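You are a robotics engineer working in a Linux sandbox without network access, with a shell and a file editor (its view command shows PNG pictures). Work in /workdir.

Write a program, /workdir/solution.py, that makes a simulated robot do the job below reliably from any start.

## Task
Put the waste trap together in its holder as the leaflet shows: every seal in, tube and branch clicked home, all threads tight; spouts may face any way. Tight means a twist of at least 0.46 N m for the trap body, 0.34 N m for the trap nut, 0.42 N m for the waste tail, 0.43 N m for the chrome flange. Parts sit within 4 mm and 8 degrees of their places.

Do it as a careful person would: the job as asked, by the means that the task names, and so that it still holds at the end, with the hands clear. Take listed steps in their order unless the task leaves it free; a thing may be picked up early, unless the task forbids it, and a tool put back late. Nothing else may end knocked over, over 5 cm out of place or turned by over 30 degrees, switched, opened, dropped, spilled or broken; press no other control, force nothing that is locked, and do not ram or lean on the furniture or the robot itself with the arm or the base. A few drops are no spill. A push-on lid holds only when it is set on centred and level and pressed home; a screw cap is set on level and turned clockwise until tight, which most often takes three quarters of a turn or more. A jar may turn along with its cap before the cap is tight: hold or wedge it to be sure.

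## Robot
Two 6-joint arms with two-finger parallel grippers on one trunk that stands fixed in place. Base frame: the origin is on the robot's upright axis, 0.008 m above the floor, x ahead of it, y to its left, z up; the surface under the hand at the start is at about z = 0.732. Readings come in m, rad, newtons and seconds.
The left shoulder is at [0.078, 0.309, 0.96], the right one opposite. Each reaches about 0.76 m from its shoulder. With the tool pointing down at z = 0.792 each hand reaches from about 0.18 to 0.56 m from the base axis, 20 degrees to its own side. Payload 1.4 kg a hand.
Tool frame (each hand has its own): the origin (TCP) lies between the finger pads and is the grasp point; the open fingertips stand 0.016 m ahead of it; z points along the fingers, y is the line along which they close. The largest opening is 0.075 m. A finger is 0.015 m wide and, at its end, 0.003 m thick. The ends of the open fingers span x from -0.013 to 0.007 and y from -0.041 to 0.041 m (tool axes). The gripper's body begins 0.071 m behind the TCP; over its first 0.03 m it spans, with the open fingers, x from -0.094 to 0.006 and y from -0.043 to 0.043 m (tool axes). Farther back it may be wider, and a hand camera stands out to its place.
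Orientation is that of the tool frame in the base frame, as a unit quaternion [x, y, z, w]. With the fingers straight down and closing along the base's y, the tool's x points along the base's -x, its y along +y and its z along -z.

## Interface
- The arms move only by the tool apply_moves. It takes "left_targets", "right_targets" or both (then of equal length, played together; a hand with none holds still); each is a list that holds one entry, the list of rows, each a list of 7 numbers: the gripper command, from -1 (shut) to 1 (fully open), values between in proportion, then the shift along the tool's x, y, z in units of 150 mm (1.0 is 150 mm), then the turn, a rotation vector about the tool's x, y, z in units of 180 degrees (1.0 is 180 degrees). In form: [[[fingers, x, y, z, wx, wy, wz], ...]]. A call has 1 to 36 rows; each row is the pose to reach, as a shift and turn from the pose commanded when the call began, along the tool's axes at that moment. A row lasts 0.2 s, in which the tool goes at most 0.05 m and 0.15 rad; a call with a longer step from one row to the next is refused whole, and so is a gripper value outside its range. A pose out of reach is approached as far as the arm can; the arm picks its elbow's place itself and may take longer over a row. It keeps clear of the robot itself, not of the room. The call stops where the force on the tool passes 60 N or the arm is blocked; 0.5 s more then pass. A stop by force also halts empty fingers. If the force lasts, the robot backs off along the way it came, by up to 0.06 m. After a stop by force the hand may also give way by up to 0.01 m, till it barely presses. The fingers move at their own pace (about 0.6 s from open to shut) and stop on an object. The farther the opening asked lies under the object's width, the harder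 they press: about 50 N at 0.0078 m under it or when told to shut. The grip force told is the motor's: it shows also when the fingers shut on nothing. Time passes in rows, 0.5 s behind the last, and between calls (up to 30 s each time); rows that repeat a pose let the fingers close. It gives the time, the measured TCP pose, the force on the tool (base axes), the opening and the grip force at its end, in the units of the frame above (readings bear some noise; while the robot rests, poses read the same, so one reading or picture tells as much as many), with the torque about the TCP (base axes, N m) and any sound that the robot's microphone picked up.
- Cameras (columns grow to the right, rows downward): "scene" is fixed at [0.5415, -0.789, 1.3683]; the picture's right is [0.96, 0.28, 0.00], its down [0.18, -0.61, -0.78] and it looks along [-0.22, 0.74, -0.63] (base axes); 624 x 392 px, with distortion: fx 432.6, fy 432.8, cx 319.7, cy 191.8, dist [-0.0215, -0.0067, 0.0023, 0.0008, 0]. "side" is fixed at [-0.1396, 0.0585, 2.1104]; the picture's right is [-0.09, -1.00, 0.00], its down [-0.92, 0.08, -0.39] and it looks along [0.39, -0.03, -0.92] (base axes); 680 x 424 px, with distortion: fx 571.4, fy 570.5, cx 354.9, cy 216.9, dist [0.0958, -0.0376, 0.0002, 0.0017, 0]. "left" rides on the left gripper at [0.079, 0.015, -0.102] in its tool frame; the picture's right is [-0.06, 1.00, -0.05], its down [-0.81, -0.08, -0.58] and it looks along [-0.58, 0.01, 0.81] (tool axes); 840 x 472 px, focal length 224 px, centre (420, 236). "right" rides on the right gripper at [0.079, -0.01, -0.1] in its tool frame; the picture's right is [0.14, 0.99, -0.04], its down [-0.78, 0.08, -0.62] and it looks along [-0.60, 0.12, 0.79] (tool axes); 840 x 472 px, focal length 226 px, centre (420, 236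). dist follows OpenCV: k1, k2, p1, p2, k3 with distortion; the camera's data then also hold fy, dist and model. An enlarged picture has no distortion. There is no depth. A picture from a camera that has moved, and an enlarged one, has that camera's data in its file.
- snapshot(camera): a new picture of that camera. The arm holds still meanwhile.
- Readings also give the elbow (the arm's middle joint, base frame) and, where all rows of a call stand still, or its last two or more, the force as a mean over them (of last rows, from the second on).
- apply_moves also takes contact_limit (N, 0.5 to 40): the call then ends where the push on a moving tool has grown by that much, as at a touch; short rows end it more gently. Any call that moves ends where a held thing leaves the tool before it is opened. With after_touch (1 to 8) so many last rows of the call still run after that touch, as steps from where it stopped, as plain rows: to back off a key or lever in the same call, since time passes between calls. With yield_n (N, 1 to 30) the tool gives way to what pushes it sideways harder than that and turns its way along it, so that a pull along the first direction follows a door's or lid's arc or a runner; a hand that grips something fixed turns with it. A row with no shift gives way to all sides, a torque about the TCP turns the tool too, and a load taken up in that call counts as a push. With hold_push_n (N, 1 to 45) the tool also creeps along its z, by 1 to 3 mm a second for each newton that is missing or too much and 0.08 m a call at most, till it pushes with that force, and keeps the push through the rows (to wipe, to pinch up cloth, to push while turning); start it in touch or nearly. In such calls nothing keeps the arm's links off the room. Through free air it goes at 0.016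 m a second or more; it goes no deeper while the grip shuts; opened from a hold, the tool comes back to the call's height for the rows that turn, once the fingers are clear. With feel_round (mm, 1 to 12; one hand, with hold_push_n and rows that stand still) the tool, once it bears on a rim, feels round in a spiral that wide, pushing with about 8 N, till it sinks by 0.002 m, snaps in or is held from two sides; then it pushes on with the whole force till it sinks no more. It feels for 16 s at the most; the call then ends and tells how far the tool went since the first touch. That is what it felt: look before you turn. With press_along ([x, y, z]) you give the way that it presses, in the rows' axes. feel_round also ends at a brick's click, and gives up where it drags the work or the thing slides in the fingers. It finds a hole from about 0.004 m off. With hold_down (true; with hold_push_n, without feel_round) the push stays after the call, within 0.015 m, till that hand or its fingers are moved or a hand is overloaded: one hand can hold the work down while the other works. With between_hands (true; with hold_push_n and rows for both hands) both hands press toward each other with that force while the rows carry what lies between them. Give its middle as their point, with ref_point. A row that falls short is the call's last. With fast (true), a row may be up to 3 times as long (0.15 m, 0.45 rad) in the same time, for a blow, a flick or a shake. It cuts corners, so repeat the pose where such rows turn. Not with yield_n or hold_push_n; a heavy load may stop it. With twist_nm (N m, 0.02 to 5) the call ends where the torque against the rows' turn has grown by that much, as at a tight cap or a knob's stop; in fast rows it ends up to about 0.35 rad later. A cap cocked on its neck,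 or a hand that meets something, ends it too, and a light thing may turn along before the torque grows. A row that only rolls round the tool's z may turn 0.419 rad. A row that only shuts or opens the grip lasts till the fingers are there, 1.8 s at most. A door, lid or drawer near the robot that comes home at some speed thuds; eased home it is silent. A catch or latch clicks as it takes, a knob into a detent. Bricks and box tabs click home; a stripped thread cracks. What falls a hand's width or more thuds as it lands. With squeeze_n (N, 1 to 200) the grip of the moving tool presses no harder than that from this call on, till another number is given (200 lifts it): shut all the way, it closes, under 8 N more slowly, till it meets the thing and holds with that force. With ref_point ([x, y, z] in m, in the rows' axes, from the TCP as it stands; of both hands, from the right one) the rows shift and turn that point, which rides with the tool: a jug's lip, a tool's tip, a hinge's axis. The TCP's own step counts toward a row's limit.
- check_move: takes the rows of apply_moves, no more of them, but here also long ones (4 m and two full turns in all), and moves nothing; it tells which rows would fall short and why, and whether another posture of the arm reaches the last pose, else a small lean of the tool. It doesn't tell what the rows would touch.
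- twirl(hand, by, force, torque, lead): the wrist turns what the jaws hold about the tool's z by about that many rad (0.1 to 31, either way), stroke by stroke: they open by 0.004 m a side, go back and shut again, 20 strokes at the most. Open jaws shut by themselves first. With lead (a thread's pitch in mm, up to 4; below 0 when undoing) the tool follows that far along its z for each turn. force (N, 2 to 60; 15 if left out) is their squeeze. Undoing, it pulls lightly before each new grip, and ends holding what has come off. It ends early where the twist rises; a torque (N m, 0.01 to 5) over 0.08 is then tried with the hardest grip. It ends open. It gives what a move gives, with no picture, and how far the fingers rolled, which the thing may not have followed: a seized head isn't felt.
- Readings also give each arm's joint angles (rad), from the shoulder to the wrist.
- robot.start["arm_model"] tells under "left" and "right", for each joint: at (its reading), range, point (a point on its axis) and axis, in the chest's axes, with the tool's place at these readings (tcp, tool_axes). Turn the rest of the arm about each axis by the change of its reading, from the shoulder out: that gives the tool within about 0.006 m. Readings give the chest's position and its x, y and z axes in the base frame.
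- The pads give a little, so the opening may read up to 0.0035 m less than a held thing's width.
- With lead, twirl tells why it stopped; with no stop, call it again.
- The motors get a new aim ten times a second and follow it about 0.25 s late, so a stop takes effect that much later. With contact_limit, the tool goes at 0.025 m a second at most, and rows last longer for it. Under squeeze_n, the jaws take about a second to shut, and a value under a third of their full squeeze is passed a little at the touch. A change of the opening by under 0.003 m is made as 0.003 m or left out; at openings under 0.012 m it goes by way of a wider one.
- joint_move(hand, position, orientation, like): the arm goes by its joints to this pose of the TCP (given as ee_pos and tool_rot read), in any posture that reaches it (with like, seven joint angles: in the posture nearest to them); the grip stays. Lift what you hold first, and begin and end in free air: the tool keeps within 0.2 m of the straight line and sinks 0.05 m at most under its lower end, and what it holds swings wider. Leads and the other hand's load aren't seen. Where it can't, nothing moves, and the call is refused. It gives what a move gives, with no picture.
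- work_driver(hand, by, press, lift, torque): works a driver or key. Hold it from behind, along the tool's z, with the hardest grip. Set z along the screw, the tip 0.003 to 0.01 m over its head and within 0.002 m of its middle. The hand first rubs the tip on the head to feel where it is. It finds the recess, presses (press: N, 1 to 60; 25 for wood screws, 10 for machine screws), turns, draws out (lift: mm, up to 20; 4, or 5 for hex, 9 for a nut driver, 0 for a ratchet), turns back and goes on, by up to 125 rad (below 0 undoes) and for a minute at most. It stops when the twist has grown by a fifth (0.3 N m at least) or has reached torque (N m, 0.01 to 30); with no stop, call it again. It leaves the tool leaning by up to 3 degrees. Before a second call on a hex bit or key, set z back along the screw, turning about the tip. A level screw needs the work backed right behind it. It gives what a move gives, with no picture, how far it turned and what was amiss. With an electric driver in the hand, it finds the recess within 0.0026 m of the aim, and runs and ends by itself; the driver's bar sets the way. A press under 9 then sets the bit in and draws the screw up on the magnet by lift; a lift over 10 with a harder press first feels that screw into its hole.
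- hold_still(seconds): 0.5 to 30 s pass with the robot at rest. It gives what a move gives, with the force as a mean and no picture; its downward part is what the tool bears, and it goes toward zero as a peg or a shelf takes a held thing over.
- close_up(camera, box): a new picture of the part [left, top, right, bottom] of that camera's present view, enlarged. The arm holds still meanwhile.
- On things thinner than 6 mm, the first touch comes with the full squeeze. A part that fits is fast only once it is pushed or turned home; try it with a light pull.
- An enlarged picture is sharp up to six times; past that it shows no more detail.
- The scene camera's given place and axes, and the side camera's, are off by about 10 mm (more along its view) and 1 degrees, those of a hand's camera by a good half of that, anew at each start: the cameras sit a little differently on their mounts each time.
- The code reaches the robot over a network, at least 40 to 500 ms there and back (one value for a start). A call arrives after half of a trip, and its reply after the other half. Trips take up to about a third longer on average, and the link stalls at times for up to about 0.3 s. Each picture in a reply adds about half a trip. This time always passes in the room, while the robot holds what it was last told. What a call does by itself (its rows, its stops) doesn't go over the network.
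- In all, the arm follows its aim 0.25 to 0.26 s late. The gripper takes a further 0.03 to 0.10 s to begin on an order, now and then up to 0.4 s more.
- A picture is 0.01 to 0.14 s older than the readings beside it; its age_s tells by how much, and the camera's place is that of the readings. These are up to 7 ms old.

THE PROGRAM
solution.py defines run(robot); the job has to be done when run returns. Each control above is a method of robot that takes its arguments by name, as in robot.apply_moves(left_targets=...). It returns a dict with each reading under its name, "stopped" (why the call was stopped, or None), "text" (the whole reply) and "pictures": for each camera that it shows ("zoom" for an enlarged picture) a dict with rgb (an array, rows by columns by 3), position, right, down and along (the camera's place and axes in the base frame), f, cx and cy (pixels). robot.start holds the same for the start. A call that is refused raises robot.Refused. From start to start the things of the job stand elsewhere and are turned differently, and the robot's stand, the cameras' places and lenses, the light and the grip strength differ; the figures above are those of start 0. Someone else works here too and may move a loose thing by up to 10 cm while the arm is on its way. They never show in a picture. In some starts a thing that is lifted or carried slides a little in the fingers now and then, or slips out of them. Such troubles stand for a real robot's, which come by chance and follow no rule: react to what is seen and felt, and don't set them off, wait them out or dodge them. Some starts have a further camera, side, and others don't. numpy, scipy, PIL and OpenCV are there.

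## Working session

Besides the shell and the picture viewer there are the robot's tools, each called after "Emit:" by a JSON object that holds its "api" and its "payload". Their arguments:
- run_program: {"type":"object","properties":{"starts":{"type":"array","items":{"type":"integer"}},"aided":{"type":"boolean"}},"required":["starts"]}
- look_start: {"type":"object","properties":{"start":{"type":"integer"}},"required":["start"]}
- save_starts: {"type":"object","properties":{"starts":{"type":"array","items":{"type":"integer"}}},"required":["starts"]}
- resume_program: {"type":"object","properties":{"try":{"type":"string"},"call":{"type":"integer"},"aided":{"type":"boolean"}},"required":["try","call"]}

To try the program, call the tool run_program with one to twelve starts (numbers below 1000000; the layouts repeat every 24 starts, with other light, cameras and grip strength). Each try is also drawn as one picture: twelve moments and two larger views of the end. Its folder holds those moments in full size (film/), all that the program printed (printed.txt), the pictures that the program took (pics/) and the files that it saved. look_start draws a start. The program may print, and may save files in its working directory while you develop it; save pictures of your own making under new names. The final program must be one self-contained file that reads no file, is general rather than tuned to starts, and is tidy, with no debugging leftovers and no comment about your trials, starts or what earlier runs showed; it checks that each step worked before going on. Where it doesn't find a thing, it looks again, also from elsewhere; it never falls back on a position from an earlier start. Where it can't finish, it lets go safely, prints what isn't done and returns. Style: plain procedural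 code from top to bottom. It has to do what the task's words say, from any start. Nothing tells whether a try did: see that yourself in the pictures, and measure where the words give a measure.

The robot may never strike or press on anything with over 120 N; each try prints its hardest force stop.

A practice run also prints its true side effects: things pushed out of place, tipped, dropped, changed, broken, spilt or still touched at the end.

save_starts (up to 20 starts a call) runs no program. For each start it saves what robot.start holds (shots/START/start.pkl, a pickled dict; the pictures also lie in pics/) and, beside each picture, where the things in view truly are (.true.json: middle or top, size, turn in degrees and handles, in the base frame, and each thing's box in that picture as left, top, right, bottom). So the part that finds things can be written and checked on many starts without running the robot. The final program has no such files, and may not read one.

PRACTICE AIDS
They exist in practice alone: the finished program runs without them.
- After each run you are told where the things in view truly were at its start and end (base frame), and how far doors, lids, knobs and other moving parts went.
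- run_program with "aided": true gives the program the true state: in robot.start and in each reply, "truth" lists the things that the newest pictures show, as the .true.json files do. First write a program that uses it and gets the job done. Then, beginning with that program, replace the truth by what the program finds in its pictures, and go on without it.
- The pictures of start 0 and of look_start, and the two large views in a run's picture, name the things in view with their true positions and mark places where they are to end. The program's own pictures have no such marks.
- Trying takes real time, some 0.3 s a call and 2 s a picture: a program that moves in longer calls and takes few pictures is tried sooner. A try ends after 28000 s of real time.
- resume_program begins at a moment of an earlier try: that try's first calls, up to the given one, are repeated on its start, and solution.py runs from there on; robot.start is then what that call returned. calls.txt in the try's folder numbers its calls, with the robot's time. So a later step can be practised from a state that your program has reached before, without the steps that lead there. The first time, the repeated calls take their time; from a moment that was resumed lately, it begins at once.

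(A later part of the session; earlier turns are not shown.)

```bash
cd /workdir; cat src/k_fit.py src/z_main.py
```

```text
# ---------------------------------------------------------------- the growing trap

def stack():
    return [world["parts"][name] for name in world["fitted"]]


def stack_axis():
    return world["parts"]["trap cup"]["axis"]


def rim_for(name):
    """The middle of the rim over or into which a part goes."""
    return top_of(world["parts"][SEATS[name][0]])


def seated(name, short=0.0):
    """A part as it stands when it is home, or short of that."""
    part = solid(name, rim_for(name) + (short - SEATS[name][1] * MM) * stack_axis(), stack_axis())
    return dict(part, spout=world["spouts"].get(name, part["spout"]))


def upper_stack():
    top = max(extent(part)[1] for part in stack())
    return [part for part in stack() if middle_of(part)[2] > top - 0.085]


def move_stack(seen):
    """Take the whole trap to stand as one of its parts is seen to."""
    known = world["parts"][seen["name"]]
    shift, rotation = middle_of(seen) - middle_of(known), np.cross(known["axis"], seen["axis"])
    world["parts"].update({part["name"]: moved(part, shift, rotation, middle_of(known)) for part in stack()})


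def see_stack(view, others=()):
    """Measure where the trap stands for the hand that looks, and how it leans in its holder."""
    pivot = middle_of(upper_stack()[-1])
    righted = [moved(part, 0, 0.5 * np.cross(stack_axis(), UP), pivot) for part in upper_stack()]
    found, share = measure(righted, view, others, 12 * MM, 10 * MM, 1 * DEG)
    world["tipped"] = share < (0.18 if np.linalg.norm(middle_of(found[-1]) - pivot) < 5 * MM else 0.27)
    if world["tipped"]:
        raise RuntimeError("the trap does not stand as it did")
    move_stack(found[-1])


def right_trap(name):
    """Find the trap again and, if it has tipped in its holder, take it by its top and stand it upright."""
    upper, foot = upper_stack(), world["parts"]["trap cup"]["foot"]
    tilts = [0 * UP] + [angle * DEG * way for angle in (7, 10, 13) for way in heading(np.arange(16) * np.pi / 8)]
    for hand in sorted(HANDS, key=lambda hand: hand != nearest_hand(foot)) * 2:
        if not hover_over_trap(hand, name, 0.035):
            continue
        view = look(hand, np.concatenate([box_around(part, 0.035) for part in upper]))
        guesses = [measure([moved(part, 0, np.cross(stack_axis(), UP) + tilt, foot) for part in upper], view, (), 0.025, 0.02, 4 * DEG)[0]
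                   for tilt in tilts]
        found, share = max((refine(guess, [view], tilt_spread=4 * DEG) for guess in guesses), key=lambda result: result[1])
        top = max(found, key=lambda part: top_of(part)[2])
        if share < 0.3:
            continue
        if top["axis"][2] > np.cos(4 * DEG):
            move_stack(top)
            world["tipped"] = False
            return
        axes = true_pose(hand)[1]
        grasp = top_of(top) - 8 * MM * top["axis"] - axes @ PINCH
        go(hand, [joints_for(hand, grasp + height * MM * UP, axes) for height in (45, 10, 3, 0)], speed=0.4)
        turns = turn(np.outer([0.2, 0.5, 0.8, 1, 1], np.cross(top["axis"], UP)))
        go(hand, joints_for(hand, foot + turns @ (grasp - foot), turns @ axes), [0, 0, 0, 1, 2], grip=0)
        rise(hand, 0.045, grip=FULL_GAP)
    raise RuntimeError("the trap is not upright in its holder")


def look_at_joint(hand, part):
    return look(hand, np.r_[box_around(part, 0.01), box_around(solid("trap cup", rim_for(part["name"]) - 0.055 * UP), 0.01)])


def off_rim(part):
    """How many millimetres a part's mouth is beside the trap's axis, and how many over its rim."""
    offset = (part["foot"] + MOUTHS.get(part["name"], 0) * part["axis"] - rim_for(part["name"])) / MM
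    return np.linalg.norm(np.cross(offset, stack_axis())), offset @ stack_axis()


def askew(part):
    return np.arccos(np.clip(part["axis"] @ stack_axis(), -1, 1))


def is_started(part):
    """Whether a rigid part is past its rim."""
    aside, height = off_rim(part)
    return not is_soft(part["name"]) and aside < 8 and height < -3.5 and askew(part) < 10 * DEG


def see_joint(hand):
    """Measure the held part and the trap in one picture."""
    view = look_at_joint(hand, held_part(hand))
    see_load(hand, view, upper_stack())
    see_stack(view, [held_part(hand)])


def facing_spin(hand):
    """The spin at which the tool points at the trap the way the arm does."""
    return azimuth_of(world["parts"]["trap cup"]["foot"] - shoulder(hand))


def spin_of(hand):
    closing = true_pose(hand)[1][:, 1]
    return facing_spin(hand) + (np.arctan2(-closing[0], closing[1]) - facing_spin(hand) + np.pi) % (2 * np.pi) - np.pi


def spin_range(hand, load):
    """The spins between which a hand can turn a part on its seat."""
    spins = facing_spin(hand) + np.arange(-90, 91, 5) * DEG
    q = joints_holding(hand, load, seated(load["name"], 3 * MM)["foot"], spins)
    free = (joint_room(q) > 0.16) & (q[:, 2] > 0.75) & (clearance(hand, q, FULL_GAP, None, [load["name"], *world["fitted"]]) > 6 * MM)
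    runs, count = ndimage.label(free)
    spins = spins[runs == 1 + np.bincount(runs)[1:].argmax()] if count else spins[18:19]
    return spins[0], spins[-1]


def fitting_spin(hand, load, spare=0.0):
    """Cost and spin of the best way to hold a part from over the trap down to its seat, with some reach to spare."""
    name, turns = load["name"], np.arange(-60, 61, 6) * DEG
    feet = np.linspace(seated(name)["foot"], rim_for(name) + 0.04 * UP, 3)[:, None]
    q = joints_holding(hand, load, feet, facing_spin(hand) + turns)
    stretched = joints_holding(hand, load, feet + spare * heading(facing_spin(hand)), facing_spin(hand) + turns)
    cost = np.where(joint_room(stretched) > 0, strain(hand, q, opening_for(load), None, (name, *world["fitted"])), np.inf).max(0)
    best = (np.minimum(cost, 1000) + 4 * turns ** 2).argmin()
    return cost[best] + 4 * turns[best] ** 2, facing_spin(hand) + turns[best]


def plan_fitting(part):
    """The best way to carry a part from where it stands onto the trap: cost beyond that of the best hold, hand and hold."""
    name, options, least = part["name"], [(np.inf, None, None)], 100.0
    for hand in HANDS:
        for load in ways_to_hold(name, LEANS[(LEANS >= 0) & (LEANS <= 60)]) if part["axis"][2] > 0.7 else []:
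            cost = fitting_spin(hand, load, 8 * MM)[0] + (load["lean"] / (30 * DEG) - 0.5) ** 2
            if name in (*CLICKS, "basin stopper"):
                cost += max(load["lean"] / DEG - 30, 0) / 4
            if name in TIGHT and cost < np.inf:
                cost += (50 * DEG / (np.ptp(spin_range(hand, load)) + 0.01)) ** 2
            least = min(least, cost)
            options.append((cost + best_grasp(hand, load, part)[0] if cost < np.inf else cost, hand, load))
    cost, hand, load = min(options, key=lambda option: option[0])
    return cost - least, hand, load


def over_rim(hand, spin, low, offset, height, tilt=0.0):
    """Joint angles that hold the load's mouth over the rim, tilted down to the side low and shifted that way, in mm."""
    load = world[hand]["load"]
    axis = unit(stack_axis() + np.tan(tilt) * low)
    mouth = rim_for(load["name"]) + MM * (offset * low + height * stack_axis())
    return joints_holding(hand, load, mouth - MOUTHS.get(load["name"], 0) * axis, spin, axis)


def line_up(hand, goal, sideways=1.5, upward=3.0):
    """Bring the load to a goal over the trap, looking until the picture agrees. False if it stays far off."""
    for _ in range(3):
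        settle(hand, goal(), 0.8 * sideways, 0.8 * upward)
        see_joint(hand)
        if is_at(hand, goal(), sideways, upward):
            break
    return is_at(hand, goal(), 6, 9)


# ---------------------------------------------------------------- setting a part on

def press_down(hand, depth, hardest):
    """Lower the load to a depth (mm) under the rim, twisting a little and pressing harder while it sticks."""
    spin, height, push = spin_of(hand), off_rim(held_part(hand))[1], 0.0
    for step in range(20):
        if height < 1.5 - depth or push > hardest or clicked():
            break
        aim = max(height - 7, -depth - 1)
        go(hand, [over_rim(hand, spin + 3 * DEG * (-1) ** step, UP, 0, (height + aim) / 2), over_rim(hand, spin, UP, 0, aim)], push)
        height = off_rim(held_part(hand))[1]
        log('    press aim %.1f at %.1f aside %.1f push %.1f' % (aim, height, off_rim(held_part(hand))[0], push), r1(reading(hand, 'ft_force')), rel(world[hand]['load']['name']))
        push = max(0.0, push + 0.27 * (height - aim))
    if push > 2:
        go(hand, [over_rim(hand, spin, UP, 0, height)] * 2, [push / 2, 0])


def set_on(hand):
    """Start the held part on its rim: tilted, with one edge first, then drawn home and righted.

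    A seal that still hangs on the rim is first pressed over it with the level part.
    """
    name = world[hand]["load"]["name"]
    spin = fitting_spin(hand, world[hand]["load"])[1]
    side, skirt = -1 if name in GOES_INSIDE else 1, MOUTHS.get(name, 0) / MM
    on_seal = is_soft(world["fitted"][-1]) and name not in GOES_INSIDE

    def at(offset, height, tilt=1.0):
        return over_rim(hand, spin, -heading(spin), side * offset, height, tilt * min(3.7 / BORES[name], 13 * DEG))

    travel(hand, at(0, 30, 0) if on_seal else at(3.5, 28 + skirt), rest=1)
    see_joint(hand)
    if skirt:
        go(hand, [at(3.5, height + skirt) for height in (18, 13, 11, 10)], speed=0.5)
        line_up(hand, lambda: at(3.5, 10 + skirt), 2.5, 5)
    for attempt in range(4 if on_seal else 6):
        if on_seal and attempt < (3 if name in RINGS else 1):
            go(hand, [at(0, height, 0) for height in (18, 13, 11, 10)], speed=0.5)
            if not line_up(hand, lambda: at(0, 10, 0), 1.2):
                continue
            settle(hand, at(0, 4 - min(attempt, 1), 0), 1.0, 2.5, 3)
        else:
            go(hand, [at(3.5, height) for height in (16, 11, 9, 8)], speed=0.5)
            if not line_up(hand, lambda: at(3.5, 8)):
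                continue
            settle(hand, at(3.5, -0.5), 1.5, 1.3)
            pull = 3 + attempt / 2
            go(hand, [at(1.5, -1.5), at(-1, -2), at(-pull, -2.5), at(-pull, -2.5)])
            go(hand, [at(-pull, -4 - step / 2, 1 - step / 7) for step in range(8)] + [at(-1, -8, 0), at(0, -9, 0)])
        press_down(hand, 6, 8 if on_seal else 3)
        see_load(hand, look_at_joint(hand, held_part(hand)), upper_stack())
        log('#%d started?' % DBG['n'], attempt, r1(off_rim(held_part(hand))), 'askew %.0f' % (askew(held_part(hand)) / DEG), rel(name), rel(world['fitted'][-1]))
        if is_started(held_part(hand)):
            return
        go(hand, [at(0, 4, 0), at(0, 16, 0)], speed=0.5)
    if on_seal:
        world["missing"].add(world["fitted"][-1])
    rise(hand, 0.02 + skirt * MM)
    raise RuntimeError(f"the {name} would not start on the {SEATS[name][0]}")


def hook_seal(hand):
    """Hook a seal that is held by its wall over the far side of the rim, and draw it against the neck.

    The fingers stay above the rim; when they open, the seal drops round the neck.
    """
    load = world[hand]["load"]
    name, spin = load["name"], fitting_spin(hand, load)[1]
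    low = load["side"] * heading(spin + np.pi / 2)
    near, far = max(tips_under(load) / MM, 1) + 2.5, -min(4, SEATS[name][1] - 0.5)

    def at(offset, height):
        return over_rim(hand, spin, low, offset, height + (near + far) / 2, (near - far) / (2 * BORES[name]))

    travel(hand, at(2.5, 26), rest=1)
    see_joint(hand)
    for _ in range(4):
        go(hand, [at(2.5, height) for height in (15, 11, 9, 8)], speed=0.5)
        line_up(hand, lambda: at(2.5, 7), 1.3, 2.5)
        line_up(hand, lambda: at(2.5, 0), 1.5, 1.3)
        go(hand, [at(offset, 0) for offset in (1, -0.5, -2, -2)])
        see_joint(hand)
        if is_at(hand, at(-0.5, -0.5), 1.9, 2.7):
            break
        go(hand, [at(1, 0), at(1, 4)])


def overhang(seal):
    """How far a seal's inner edge is in from its place where it is still over the rim, and in which direction from the axis."""
    name, (first, second), angles = seal["name"], across_axes(seal["axis"]), np.arange(36)[:, None] * 10 * DEG
    edge = seal["foot"] - rim_for(name) + BORES[name] * MM * (np.cos(angles) * first + np.sin(angles) * second)
    inward = np.where(edge[:, 2] > -1 * MM, BORES[name] * MM - np.hypot(edge[:, 0], edge[:, 1]), -1)
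    return inward.max(), unit(edge[inward.argmax()] * [1, 1, 0])


def nudge_seal(hand, seal):
    """Draw the side of a seal that hangs on the rim off it, from inside, with shut fingers."""
    rim, way, (position, axes) = rim_for(seal["name"]), overhang(seal)[1], true_pose(hand)
    outline = finger_edges(hand, true_joints(hand), 0)[0] - position
    tips = outline[outline[:, 2] < outline[:, 2].min() + max(extent(seal)[1] - rim[2] - 2 * MM, 3 * MM)]
    inside = np.r_[(middle_of(seal) + 0.018 * seal["axis"] - (tips.max(0) + tips.min(0)) / 2)[:2], rim[2] + 1.8 * MM - tips[:, 2].min()]
    stroke = ((BORES[seal["name"]] + 1) * MM - ((inside + tips - rim) @ way).max()) * way

    def at(share, height):
        return joints_for(hand, inside + share * stroke + height * MM * UP, axes)

    go(hand, [at(0, height) for height in (25, 12, 7, 5, 4)], grip=0, speed=0.5)
    for share in (0, 0.5, 1):
        settle(hand, at(share, 0), 1.0, 1.2)
    go(hand, [at(0.5, 1), at(0, 3), at(0, 25)], speed=0.4)
    go(hand, [joints_for(hand, position, axes)], gap=FULL_GAP, rest=2)


def locate_on_trap(name, view):
    """The likeliest pose of a part between its rim and its seat, and a score for it."""
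    guesses = [seated(name, short) for short in np.arange(0, SEATS[name][1] + 4, 6) * MM]
    if name in RINGS:
        for tilt, aside, depth in ((15 * DEG, 0.1, 5), (35 * DEG, 0.3, 7), (83 * DEG, 0.85, 17)):
            hanging = seated(name, (SEATS[name][1] - depth) * MM)
            guesses += [moved(hanging, aside * radius_of(name) * low, tilt * np.cross(UP, low)) for low in heading(np.arange(12) * 30 * DEG)]
        return locate_ring(guesses, view, upper_stack())
    found = [measure([guess], view, upper_stack(), 5 * MM, 3 * MM, 3 * DEG) for guess in guesses]
    return max(((part, share * colour_share(part, view, upper_stack())) for (part,), share in found), key=lambda result: result[1])


def see_on_trap(hand, name):
    """Look for a part on the trap; false if it is not there."""
    view = look_at_joint(hand, seated(name, SEATS[name][1] * MM))
    world["missing"].add(name)
    world["parts"][name] = seated(name)
    see_stack(view, [] if name in RINGS else [seated(name)])
    part, score = locate_on_trap(name, view)
    log('#%d on trap' % DBG['n'], name, r1(off_rim(part)), round(askew(part) / DEG), round(float(score), 2), 'oh %.1f' % (overhang(part)[0] / MM), rel(name))
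    if score > 0.25:
        world["missing"].discard(name)
        world["parts"][name] = part
    return score > 0.25


def sits_well(part):
    """Whether a part is in its place; a ring or the collar need only be on its neck, for the next part takes it along."""
    name, (aside, height) = part["name"], off_rim(part)
    if is_soft(name):
        return aside < 5 and height < 3 and askew(part) < 25 * DEG and overhang(part)[0] < (2.2 + 0.4 * part.get("nudges", 0)) * MM
    if name in (*RINGS, "overflow collar"):
        return aside < 5 and height < -5
    if name == "basin stopper" and world["popped"]:
        return False
    return aside < 4 and abs((part["foot"] - seated(name)["foot"]) @ stack_axis()) < 2 * MM and askew(part) < 7 * DEG


def is_on_trap(hand, name):
    """Look for a part on the trap, and centre it there if it is a seal."""
    for nudges in range(5):
        if not see_on_trap(hand, name):
            return False
        part = world["parts"][name] = dict(world["parts"][name], nudges=nudges)
        if not is_soft(name) or sits_well(part) or askew(part) > 55 * DEG or nudges == 4:
            return True
        nudge_seal(hand, part)


# ---------------------------------------------------------------- clicks and threads

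def press_home(hand, push):
    """Press once on the held part, with a push that rises and falls without a pause."""
    q = over_rim(hand, spin_of(hand), UP, 0, off_rim(held_part(hand))[1])
    pushes = np.r_[np.linspace(0, push - 3, int(push / 5))[1:], push - 1.5, push, push * np.array([0.75, 0.5, 0.3, 0.12, 0])]
    stopped = go(hand, [q] * len(pushes), pushes)
    log('#%d pressed' % DBG['n'], push, r1(off_rim(held_part(hand))), r1(reading(hand, 'ft_force')), rel(world[hand]['load']['name']))
    if stopped:
        renew_command(hand)


def press_to_click(hand):
    """Press on the held part, harder each time, until there is a click; false if none comes."""
    world["heard"] = ""
    for push in (20, 34, 46, 54, 60):
        press_home(hand, push)
        if clicked():
            break
    return clicked()


def mend_click(hand):
    """If a click joint was heard to come apart, press it home again by way of the held part, provided that this bears on it."""
    if world["popped"] and world[hand]["load"]["name"] in ("hose branch", "waste tail", "chrome flange", "basin stopper"):
        world["popped"] = False
        press_to_click(hand)


def click_home(hand):
    """Click the held part home. A dip tube that does not click is upside down, and is taken out again."""
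    name, spin, height = world[hand]["load"]["name"], spin_of(hand), off_rim(held_part(hand))[1]
    if press_to_click(hand):
        return
    if name == "dip tube":
        go(hand, [over_rim(hand, spin, UP, 0, out) for out in np.linspace(height, 25, 12)])
        put_down(hand)
        world["parts"][name] = turned_over(world["parts"][name])
    raise RuntimeError(f"the {name} did not click")


def twist_on(hand, centre):
    """The torque with which the hand twists something clockwise about an upright axis."""
    return float((reading(hand, "ft_torque") + np.cross(true_pose(hand)[0] - centre, reading(hand, "ft_force")))[2])


def screw_home(hand):
    """Turn the held part clockwise, stroke by stroke, until it is tight. Returns how far it was turned."""
    name = world[hand]["load"]["name"]
    hold = as_held(name, world[hand]["load"]["lean"])
    first, last = spin_range(hand, hold)
    wanted, turned = TIGHT[name] + 0.35, 0.0

    def arc(end, step):
        spins = np.linspace(spin_of(hand), end, 2 + int(abs(end - spin_of(hand)) / (step * DEG)))[1:]
        return joints_holding(hand, world[hand]["load"], seated(name, THREAD_LENGTH * max(1 - turned / THREAD_TURN, 0))["foot"], spins)

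    def regrip(end):
        spout, world[hand]["load"] = held_part(hand)["spout"], hold
        path = arc(end, 7)
        go(hand, path, grip=opening_for(hold))
        settle(hand, path[-1], 2.5, 2.5, 6)
        world[hand]["load"] = dict(hold, spout=spout @ true_pose(hand)[1])

    while turned < 2.5 * THREAD_TURN:
        start, path = spin_of(hand), arc(first, 7 if turned + spin_of(hand) - first < 0.75 * THREAD_TURN else 4.5)
        push = 4 if turned < 1.2 * THREAD_TURN else 9
        stopped = go(hand, [*path, path[-1]], [push] * len(path) + [0], grip=0, twist_nm=0.3)
        turned += max(start - spin_of(hand), 20 * DEG)
        log('  stroke %d..%d turned %d twist %.2f' % (start / DEG, spin_of(hand) / DEG, turned / DEG, twist_on(hand, rim_for(name))), r1(reading(hand, 'ft_force')), r1(reading(hand, 'finger_gap'), 1e3), 'STOP' if stopped else '', rel(name), yaws())
        stiff = stopped or twist_on(hand, rim_for(name)) > 0.4
        mend_click(hand)
        if stiff:
            regrip(min(last, (first + last) / 2 + 20 * DEG))
            command(hand, [], grip=0)
            start, twist = spin_of(hand), 0.0
            for _ in range(12):
                go(hand, arc(spin_of(hand) - 3.5 * DEG, 2), 4, twist)
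                twist = max(twist_on(hand, rim_for(name)), 0)
                log('    proof %.1f %.2f' % (spin_of(hand) / DEG, twist), r1(reading(hand, 'ft_force')), rel(name), yaws())
                if twist > wanted or spin_of(hand) < first:
                    break
            go(hand, [*arc(spin_of(hand), 2)] * 2, [2, 0], [twist / 2, 0])
            turned += max(start - spin_of(hand), 0)
            if twist > wanted:
                return turned
        regrip(last)
    command(hand, [], grip=0)
    world["popped"] |= "hose branch" in world["fitted"]  # a branch that is not clicked home turns along
    raise RuntimeError(f"the {name} does not get tight")


# ---------------------------------------------------------------- the job

def attach(hand, attempt):
    """Fit the held part to the trap, let go of it and check that it sits in its place."""
    name, world["heard"] = world[hand]["load"]["name"], ""
    if is_soft(name):
        hook_seal(hand)
    else:
        if not is_started(held_part(hand)):
            set_on(hand)
        short = THREAD_LENGTH if name in TIGHT else max(tips_under(world[hand]["load"]) + 1.5 * MM, 0)
        press_down(hand, SEATS[name][1] - (MOUTHS.get(name, 0) + short) / MM, 10)
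        world["parts"].update({below: seated(below) for below in world["fitted"][1:]})
    if name in CLICKS and not clicked():
        click_home(hand)
    if name == "basin stopper":
        press_home(hand, min(44 + 8 * attempt, 60))
    if name not in TIGHT:
        mend_click(hand)
    felt_home = name in CLICKS or (name in TIGHT and screw_home(hand) > 0.8 * THREAD_TURN)
    world["spouts"][name] = held_part(hand)["spout"]
    let_go(hand, seated(name))
    if not felt_home and not (is_on_trap(hand, name) and sits_well(world["parts"][name])):
        raise RuntimeError(f"the {name} does not sit in its place")


def free_hands():
    """Let go safely of whatever is held."""
    for hand in (hand for hand in HANDS if world[hand]["load"]):
        if is_started(held_part(hand)):
            let_go(hand, held_part(hand))
        else:
            put_down(hand)


def fit(name):
    """Find, fetch and attach a part, trying again after a mishap."""
    patience = world["reply"]["time_s"] + 600
    world.update(missed=[], refuted=[])
    for attempt in range(8):
        if world["fitted"][-1] in world["missing"]:
            fit(world["fitted"].pop())
        try:
            free_hands()
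            if world["tipped"]:
                right_trap(name)
            lost = name in world["missing"] or name not in world["parts"]
            if lost:
                search(name)
            if name == "dip tube" and (lost or attempt == 0):
                orient_tube()
            if name in (*TIGHT, *CLICKS) or not sits_well(world["parts"][name]):
                attach(fetch(name), attempt)
            if not is_soft(name):
                world["parts"][name] = seated(name)
            world["fitted"].append(name)
            return
        except (RuntimeError, world["robot"].Refused) as trouble:
            print(f"Mishap: {trouble}.")
        if world["reply"]["time_s"] > patience:
            break
    raise RuntimeError(f"the {name} could not be fitted")


def run(robot):
    wake(robot)
    try:
        survey()
        for name in SEATS:
            fit(name)
        print("The trap is put together.")
    except (RuntimeError, robot.Refused) as trouble:
        print(f"Stopped: {trouble}. Not done: {', '.join(name for name in SEATS if name not in world['fitted'])}.")
    if "parts" in world:
        try:
            free_hands()
            for hand in HANDS:
                park(hand)
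        except (RuntimeError, robot.Refused) as trouble:
            print(f"The hands are not clear: {trouble}.")
```

```bash
cd /workdir; cat src/h_plan.py src/i_survey.py
```

```text
# ---------------------------------------------------------------- keeping clear of things

# Spheres (x, y, z, radius) in mm along the tool's axes; a finger's y counts from its pad.
FINGER_SPHERES = np.array([(x, radius - 0.3, z, radius) for z, radius, xs in [
    (14.5, 1.5, (5, 0, -5)), (8, 2.5, (4.5, -4, -11)), (0, 3.5, (3.5, -7, -17)), (-12, 5, (2.5, -12, -26)),
    (-28, 9, (0, -19, -38)), (-48, 13, (-3, -28, -53)), (-70, 15, (-5, -40, -72))] for x in xs]) * MM
HAND_SPHERES = np.array([(-19, 20, -90, 30), (-19, -20, -90, 30), (-69, 20, -90, 30), (-69, -20, -90, 30), (-44, 0, -125, 46),
                         (-44, 0, -166, 48), (20, 0, -120, 24), (50, 0, -114, 22)]) * MM


def load_spheres(load):
    name, (first, second) = load["name"], across_axes(load["axis"])
    angles, size = np.arange(10)[:, None] * np.pi / 5, min(6 * MM, height_of(name) / 2)
    rim = (radius_of(name) - size) * (np.cos(angles) * first + np.sin(angles) * second)
    spheres = [np.c_[load["foot"] + rim + height * load["axis"], np.full(10, size)] for height in (size, height_of(name) - size)]
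    return np.vstack(spheres + [np.r_[foot + axis * (length - radius / 2), 1.2 * radius] for foot, axis, radius, length in cylinders_of(load)[1:]])


def box_distance(points, half):
    outside = np.abs(points) - half
    return np.linalg.norm(np.maximum(outside, 0), axis=-1) + np.minimum(outside.max(-1), 0)


def room_distance(points, ignore):
    """Distance from the parts, their bars, the holder, the leaflet, what stands beside the board, and the robot's trunk."""
    board, along = world["board"], world["board"]["axes"][:, 1]
    shapes = [shape for name, part in world["parts"].items() if name not in world["fitted"] for shape in cylinders_of(part)[name in ignore:]]
    for part in (part for part in stack() if part["name"] not in ignore):
        shapes += cylinders_of(part) + [spout for error in (-20, 20) for spout in cylinders_of(moved(part, 0, error * DEG * UP))[1:]]
    for ring_place in world["bars"]:
        half = radius_of(ring_place["name"]) + 5 * MM
        shapes.append((ring_place["foot"] - 6 * MM * UP - half * along, along, 7.5 * MM, 2 * half))
    local = (points - board["centre"]) @ board["axes"]
    far, aside, high = local[..., 0], np.abs(local[..., 1]), local[..., 2]
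    nearest = np.minimum.reduce([
        box_distance(local - [0.0425, 0, 0], [0.05, 0.05, 0.016]),
        np.maximum.reduce([0.47 * (high + 0.011) - 0.88 * (far - 0.194), aside - 0.25, high - 0.27]),
        np.maximum.reduce([0.8 * high - 0.6 * (far - 0.21), 0.2 - far, high - 0.27]),
        np.maximum.reduce([0.85 * (high - 0.015) - 0.53 * (aside - 0.405), 0.405 - aside, -0.12 - far, high - 0.2]),
        box_distance(points - [0, 0, 0.82], [0.172, 0.47, 0.043])])
    for shape in shapes:
        nearest = np.minimum(nearest, cylinder_distance(points, *shape))
    return nearest


def clearance(hand, q, gap, load=None, ignore=(), landing=False):
    """How near the arm at joint angles q, and what it holds, come to anything.

    In a landing the fingers and their load may come right down to the board.
    """
    position, axes, joints = arm_at(hand, q)
    finger = FINGER_SPHERES + [0, gap / 2, 0, 0]
    low = np.vstack([finger, finger * [1, -1, 1, 1]] + ([load_spheres(load)] if load else []))
    lens, frame = world[hand]["mount"]
    camera = [np.r_[lens + world[hand]["fit"][6:9] * MM - behind * frame[:, 2], 18 * MM] for behind in (7 * MM, 26 * MM)]
    local = np.vstack([low, HAND_SPHERES, *camera])
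    forearm = np.array([[0, 0, 1, 0], [0, 0.25, 0.75, 0], [0, 0.5, 0.5, 0]]) @ joints
    motor = joints[..., 3, :] + 0.063 * np.cross(unit(joints[..., 3, :] - joints[..., 2, :]), heading(q[..., 0] + np.pi / 2))
    centres = np.concatenate([position[..., None, :] + local[:, :3] @ np.swapaxes(axes, -1, -2), forearm, motor[..., None, :]], -2)
    radii = np.r_[local[:, 3], 0.05, 0.045, 0.045, 0.04]
    over_board = centres[..., 2] - board_height() - radii
    if landing:
        leeway = np.where(np.arange(len(low)) < 2 * len(finger), 1 * MM, 6 * MM)
        over_board[..., :len(low)] = 5 * (over_board[..., :len(low)] + leeway)
    return np.minimum(room_distance(centres, ignore) - radii, over_board).min(-1)


def free_path(hand, goal, gap):
    """Waypoints to true joint angles that keep clear of everything."""
    start, state, rng = true_joints(hand), world[hand], np.random.default_rng(0)

    def free(q):
        return clearance(hand, q, max(gap, state["gap"]), state["load"])

    def raised(q, count):
        position, axes, _ = arm_at(hand, q)
        shifts = rng.uniform(0.01, 0.2, (count, 1)) * UP - rng.uniform(-0.02, 0.16, (count, 1)) * heading(q[0])
        return joints_for(hand, position + shifts, np.broadcast_to(axes, (count, 3, 3)))

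    def costs(vias):
        corners = np.concatenate([np.broadcast_to(start, vias[:, :1].shape), vias, np.broadcast_to(goal, vias[:, :1].shape)], 1)
        path = np.concatenate([np.linspace(corners[:, i], corners[:, i + 1], 10 + 8 * (i == 1), axis=1) for i in range(3)], 1)
        places = arm_at(hand, path)[0]
        wanted = np.minimum.reduce([np.full(path.shape[:2], 0.025)] + [
            min(free(end), 0.025) - 0.002 + 0.25 * np.linalg.norm(places - arm_at(hand, end)[0], axis=-1) for end in (start, goal)])
        lacking = np.maximum(wanted - free(path), 0).max(1)
        astray = np.maximum(beyond_board(places) + 0.04, 0).mean(1) * (state["load"] is not None)
        return lacking, 200 * lacking + np.linalg.norm(np.diff(places, axis=1), axis=-1).sum(1) + 10 * astray

    vias = np.linspace(start, goal, 4)[None, 1:3]
    if costs(vias)[0][0] > 0:
        middle = raised((start + goal) / 2, 30)
        vias = np.concatenate([vias, np.stack([middle, (middle + 3 * goal) / 4], 1), np.stack([raised(start, 70), raised(goal, 70)], 1)])
        vias = np.clip(vias, JOINT_LOW + 0.08, JOINT_HIGH - 0.08)
        vias = vias[[costs(vias)[1].argmin()]]
    return [*vias[0], goal]


def travel(hand, goal, gap=None, rest=0):
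    gap = world[hand]["gap"] if gap is None else gap
    for _ in range(3):
        if world[hand]["stopped"]:
            renew_command(hand)
        if go(hand, free_path(hand, goal, gap), gap=gap, rest=rest):
            rise(hand, 0.04)
        elif np.abs(world[hand]["aim"] - read_joints(hand)).max() < 4 * DEG:
            return
        world[hand]["stopped"] = True
    raise RuntimeError(f"something is in the {hand} arm's way")


def park(hand):
    if np.abs(true_joints(hand) - park_joints(hand)).max() > 0.15:
        travel(hand, park_joints(hand))


def nearest_hand(spot):
    return HANDS[int(spot[1] < 0)]


def take_turn(hand):
    """Only one arm is over the board at a time."""
    park(HANDS[hand == "left"])


# ---------------------------------------------------------------- choosing grasps and viewpoints

# Where a part is held, across its top, across its foot or by its wall:
# height of the fingertips over its foot, and its width there, in mm.
GRIPS = {"trap body": (53.5, 41.3), "dip tube": (48, 32), "yellow slip ring": (-4.5, 40), "trap nut": (6, 50.8),
         "hose branch": (42.5, 41.4), "blue washer": (-5, 51), "waste tail": (25, 38.8), "overflow collar": (5.5, 51),
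         "chrome flange": (15, 58), "basin stopper": (16, 15)}
FOOT_GRIPS = {"trap body": (13, 59), "dip tube": (22, 32), "trap nut": (18, 50.8), "hose branch": (9, 41), "waste tail": (16, 51),
              "chrome flange": (15, 30.8), "basin stopper": (8, 22.8)}
WALL_GRIPS = {"black cup seal": (-1.2, 3.3), "red pipe seal": (-1.2, 3), "blue washer": (-1.2, 3.9), "orange sink seal": (-0.5, 6.5)}
EITHER_WAY_UP = (*RINGS, "overflow collar")
LEANS = np.r_[-175:50:5, 50:60:2, 60:181:5]  # finest where the arm is at the end of its reach


def is_soft(name):
    """Whether a ring has to be taken by its wall to stay round. The washer, taken off its bar, also does in a grip across."""
    return name in WALL_GRIPS and not (name == "blue washer" and world["washer on bar"])


def grip_on(name):
    return np.multiply((WALL_GRIPS if is_soft(name) else GRIPS)[name], MM)


def opening_for(load):
    return min(FULL_GAP, load["width"] + (11 if load["side"] else 15 if load["name"] == "dip tube" else 22) * MM)


def as_held(name, lean, side=0):
    """A part in the tool's frame when the fingers lean by that much against its axis; a seal stands out to one side."""
    axis = np.array([-np.sin(lean), 0, -np.cos(lean)])
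    height = grip_on(name)[0] + 6.6 * MM * abs(np.sin(lean)) + 8 * MM * np.cos(lean)
    aside = side * (radius_of(name) - grip_on(name)[1] / 2)
    return dict(solid(name, PINCH - height * axis + [0, aside, 0], axis), lean=lean, side=side, width=grip_on(name)[1])


def by_foot(load):
    """The same hold, moved to the part's foot."""
    height, width = np.multiply(FOOT_GRIPS[load["name"]], MM)
    height += 8 * MM * np.cos(load["lean"]) - 6.6 * MM * abs(np.sin(load["lean"]))
    return dict(load, foot=PINCH - height * load["axis"], width=width)


def by_spout(load):
    """The same hold, moved to the end of the part's spout."""
    (height, radius, reach), spout = SPOUTS[load["name"]], np.cross(load["axis"], [0, 1, 0])
    return dict(load, foot=PINCH - (height + 5 * MM) * load["axis"] - (reach - 6 * MM) * spout, spout=spout, width=2 * radius)


def ways_to_hold(name, leans):
    return [as_held(name, lean * DEG, side) for lean in leans for side in ((-1, 1) if is_soft(name) else (0,))]


def tips_under(load):
    """How far the fingertips reach below a held part's foot."""
    return ((load["foot"] - FINGER_OUTLINE[3:5]) @ load["axis"]).max()


def tilted_to(axis):
    """The shortest turn from upright to the axis."""
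    return turn(unit(np.cross(UP, axis) + [1e-9, 0, 0]) * np.arccos(np.clip(axis[2], -1, 1)))


def joints_holding(hand, load, foot, spin, axis=UP):
    """Joint angles that bring a held part to a place; spin is the tool's azimuth about the part's axis."""
    across = unit(np.array([0, 1, 0]) - load["axis"][1] * load["axis"])
    axes = tilted_to(axis) @ turn(np.multiply.outer(spin, UP)) @ np.array([np.cross(across, load["axis"]), across, load["axis"]])
    position = foot - axes @ load["foot"]
    return joints_for(hand, position, np.broadcast_to(axes, (*position.shape, 3)))


def strain(hand, q, gap, load=None, ignore=()):
    """A cost for joint angles: high near obstacles and joint limits, infinite where the arm cannot be."""
    room = np.minimum(joint_room(q), joint_room(q - world[hand]["fit"][:6] * DEG))
    cost, possible = np.full(room.shape, np.inf), room > 0.03
    if possible.any():
        free, (_, _, bend, _, yaw, roll) = clearance(hand, q[possible], gap, load, ignore, landing=True), q[possible].T
        cost[possible] = (np.where(free > -2 * MM, 4 * np.exp(-np.maximum(free, -0.01) / (3.5 * MM)), np.inf)
                          + 2 * np.exp(-room[possible] / 0.1) + 3 * np.maximum(1.25 - bend, 0) ** 2 + 0.3 * yaw ** 2 + 0.1 * roll ** 2)
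    return cost


SPINS = np.arange(-180, 180, 8) * DEG


def best_spin(hand, load, pose, rise, ignore=(), carried=False, staying=False):
    """Cost and spin of the best way to hold a part in a pose and at some height above that.

    With staying, the way in which the hand already stands over it is favoured.
    """
    support = board_height() + (0 if is_lying(pose) else max(tips_under(load) + 3 * MM, 0))
    sunk = max(support - extent(pose)[0], -6 * MM * is_lying(pose))
    feet = pose["foot"] + (sunk + np.array([0, 0.5, 1])[:, None, None] * rise) * UP
    q = joints_holding(hand, load, feet, SPINS, pose["axis"])
    cost = strain(hand, q, opening_for(load), load if carried else None, (load["name"], *ignore)).max(0)
    cost = np.maximum(cost, strain(hand, q[0], load["width"], None, (load["name"], *ignore)))
    if load["spout"].any() and not carried:
        cost += (np.linalg.norm(arm_at(hand, q[0])[1] @ load["spout"] - pose["spout"], axis=1) / (12 * DEG)) ** 4
    if staying:
        cost -= 2 * np.exp(-(np.abs(q[2] - true_joints(hand)).max(1) / 0.4) ** 2)
    return cost.min(), SPINS[cost.argmin()]


def hover_height(part):
    """How far over its grasp the hand first looks at a part."""
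    return 0.03 + max(0.0, extent(part)[1] - (part["foot"] + grip_on(part["name"])[0] * part["axis"])[2])


def over_trap(part):
    return np.linalg.norm((middle_of(part) - world["parts"]["trap cup"]["foot"])[:2]) < 0.035


def on_bar(part):
    return part["foot"][2] > board_height() + BAR_HEIGHT / 2 and not over_trap(part)


def best_grasp(hand, load, part, staying=False):
    """The best way to get a part as it lies into this hold: cost, the pose that it is taken to have, and spin."""
    poses = [(0.0, part)]
    gripped = part["foot"] + sum(((PINCH - load["foot"]) @ load[way]) * part[way] for way in ("axis", "spout"))
    if is_lying(part):
        poses += [((angle / 3) ** 2, moved(part, 0, angle * DEG * UP, gripped)) for angle in (-10, -5, 5, 10)]
        if part["name"] in EITHER_WAY_UP:
            poses += [(cost, turned_over(pose)) for cost, pose in poses]
    elif 0 < part["axis"][2] < np.cos(3 * DEG):
        poses.append((np.arccos(part["axis"][2]) / (10 * DEG), moved(part, 0, -turn_vector(tilted_to(part["axis"])), gripped)))
    options = []
    missed = sum(2 * np.exp(-((load["lean"] - lean) / 0.2) ** 2) for *hold, lean in world["missed"] if hold == [hand, load["side"]])
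    for extra, pose in poses:
        ignore = world["fitted"] if over_trap(pose) and not load["side"] else ()
        cost, spin = best_spin(hand, load, pose, hover_height(pose), ignore, staying=staying)
        options.append((cost + extra + missed, pose, spin))
    return min(options, key=lambda option: option[0])


def viewpoints(hand, spot, lowest, seed=0):
    """Free joint angles at which a hand, at least so high over a spot, has that in view, and its lines of sight to it."""
    rng = np.random.default_rng(seed)
    axes = tool_axes(rng.uniform(-np.pi, np.pi, 9000), rng.uniform(-30, 40, 9000) * DEG)
    position = spot + rng.uniform([-0.2, -0.2, lowest], [0.15, 0.2, lowest + 0.09], (9000, 3))
    place, frame = world[hand]["mount"]
    sight = spot - position - axes @ place
    seen = np.einsum("ni,nij->nj", unit(sight), axes @ frame)
    q = joints_for(hand, position, axes)
    usable = (joint_room(q) > 0.12) & (np.abs(seen[:, 0]) < 0.45) & (seen[:, 1] < -0.15) & (seen[:, 1] > -0.5) & (seen[:, 2] > 0)
    usable[usable] = clearance(hand, q[usable], world[hand]["gap"]) > 0.02
    return q[usable], sight[usable]


def view_from_above(hand, spot, taken=()):
    """Take a wide picture of a spot from a steep and near viewpoint that differs from those of the views taken."""
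    q, sight = viewpoints(hand, spot, 0.11, len(taken))
    worth = -unit(sight)[:, 2] - 2 * np.linalg.norm(sight, axis=1)
    for view in taken:
        worth -= 0.6 * np.exp(-(np.linalg.norm(unit(sight) - unit(spot - view["place"]), axis=1) / 0.45) ** 2)
    if not len(q):
        return []
    take_turn(hand)
    travel(hand, q[worth.argmax()], rest=2)
    return [look(hand)]


# ---------------------------------------------------------------- the survey

def survey():
    """Look over the board with both hands, calibrate the arms from these pictures, and find the parts."""
    views = []
    for hand in HANDS:
        go(hand, [park_joints(hand)], gap=0.05)
    for hand in HANDS:
        mounted = False
        for pose in SURVEY_POSES:
            go(hand, [survey_joints(hand, pose)], rest=2)
            views.append(look(hand))
            if not mounted:
                fingers = finger_edges(hand, true_joints(hand), 0.085)[0]
                mounted = calibrate_mount(look(hand, np.r_[fingers, fingers + 0.02 * true_pose(hand)[1][:, 2]]))
        go(hand, [park_joints(hand)])
        balance_colours(hand, views)
    calibrate([locate_camera(view) for view in views])
    find_board(views)
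    find_parts(views)
    board = world["board"]
    for hand in HANDS:
        for far in (0.11, -0.09):
            spot, taken = board["centre"] + board["axes"] @ [far, 0.32 * SIDE[hand], 0], []
            for _ in range(2):
                taken += view_from_above(hand, spot, taken)
            views += taken
    calibrate(views)
    find_board(views)
    find_parts(views)
    for name in [name for name in SECTIONS if name not in world["parts"]]:
        world["parts"].update({name: part for part in find_again(name, views, world["board"]["area"] + [[-0.04], [0.04]])})
    return views


def trust_in(guess, views):
    """A guess counts less if few views show it, if it may be the leaflet or the board's edge, or if it has proved wrong before."""
    refuted = sum(np.linalg.norm(middle_of(guess) - middle_of(wrong)) < (20 if is_lying(guess) else 6) * MM
                  and guess["axis"] @ wrong["axis"] > 0.95 for wrong in world["refuted"])
    far, aside, _ = (middle_of(guess) - world["board"]["centre"]) @ world["board"]["axes"]
    at_leaflet = far > BOARD_HALF[0] - 0.02 * is_lying(guess) and abs(aside) < 0.23
    at_edge = is_lying(guess) and beyond_board(middle_of(guess)) > 0
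    return (0, 0.35, 0.85, 1)[len(best_views(views, guess, 3))] * 0.7 ** (refuted + int(at_leaflet) + int(at_edge))


def find_again(name, views, area):
    """Find a part that has been moved or has fallen, whichever way up it is now."""
    others = [part for other, part in world["parts"].items() if other != name]
    feet = [(name, board_height() + raised) for raised in (0, -BOARD_STEP, BAR_HEIGHT)[:2 + (name in RINGS)]]
    guesses = standing_guesses(feet, views, area)
    if name not in EITHER_WAY_UP:
        guesses += [dict(guess, score=0.9 * guess["score"]) for guess in standing_guesses(feet[:1], views, area, flipped=True)]
    if name not in RINGS or all(guess["score"] < 0.3 for guess in guesses):
        guesses += [dict(guess, score=0.9 * guess["score"]) for guess in lying_guesses(name, views, area, others)]
    guesses = [dict(guess, score=guess["score"] * trust_in(guess, views)) for guess in guesses]
    log('  guesses', [(r1(g['foot'], 1e3, 0), r1(g['axis']), round(float(g['score']), 2)) for g in sorted(guesses, key=lambda g: -g['score'])[:4]])
    return [with_spout(part, views) for part in share_out(guesses, others) if part["score"] > 0.2]


def hover_over_trap(hand, name, spare=0.0):
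    """Bring an empty hand over the place of a part on the trap, if it gets there with some reach to spare."""
    (cost, spin), load = min(((fitting_spin(hand, load, spare), load) for load in ways_to_hold(name, range(20, 61, 10))),
                             key=lambda option: option[0][0] + option[1]["lean"])
    if cost < np.inf:
        take_turn(hand)
        travel(hand, joints_holding(hand, load, rim_for(name) + 0.04 * UP, spin), FULL_GAP, rest=1)
    return cost < np.inf


def check_trap(name):
    """Look with one hand, then with the other, whether a part is on the trap."""
    for hand in HANDS:
        if hover_over_trap(hand, name):
            if is_on_trap(hand, name):
                return True
            del world["parts"][name]
    return False


def search(name):
    """Look for a part, first round its last known place, then all over the board."""
    board, last = world["board"], world["parts"].pop(name, None)
    spots = [board["centre"] + board["axes"] @ [far, aside, 0] for aside in (-0.3, -0.15, 0.15, 0.3) for far in (-0.08, 0.09)]
    if last and name in SEATS and over_trap(last) and check_trap(name):
        return
    if last:
        spots = [np.r_[last["foot"][:2], board_height()], *sorted(spots, key=lambda spot: np.linalg.norm(spot - last["foot"]))]
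    found = []
    for spot in spots:
        hand, views = nearest_hand(spot), []
        for _ in range(3):
            views += view_from_above(hand, spot, views)
        dbg_views(views)
        found += find_again(name, views, np.array([spot[:2] - 0.15, spot[:2] + 0.15])) if views else []
        if any(part["score"] > 0.38 or name in RINGS for part in found):
            break
    if not found:
        raise RuntimeError(f"the {name} is nowhere to be seen")
    world["parts"][name] = max(found, key=lambda part: part["score"])
    world["missing"].discard(name)


def doubt(name):
    """Give up the place at which a part was thought to be."""
    world["missing"].add(name)
    world["refuted"].append(world["parts"][name])
```

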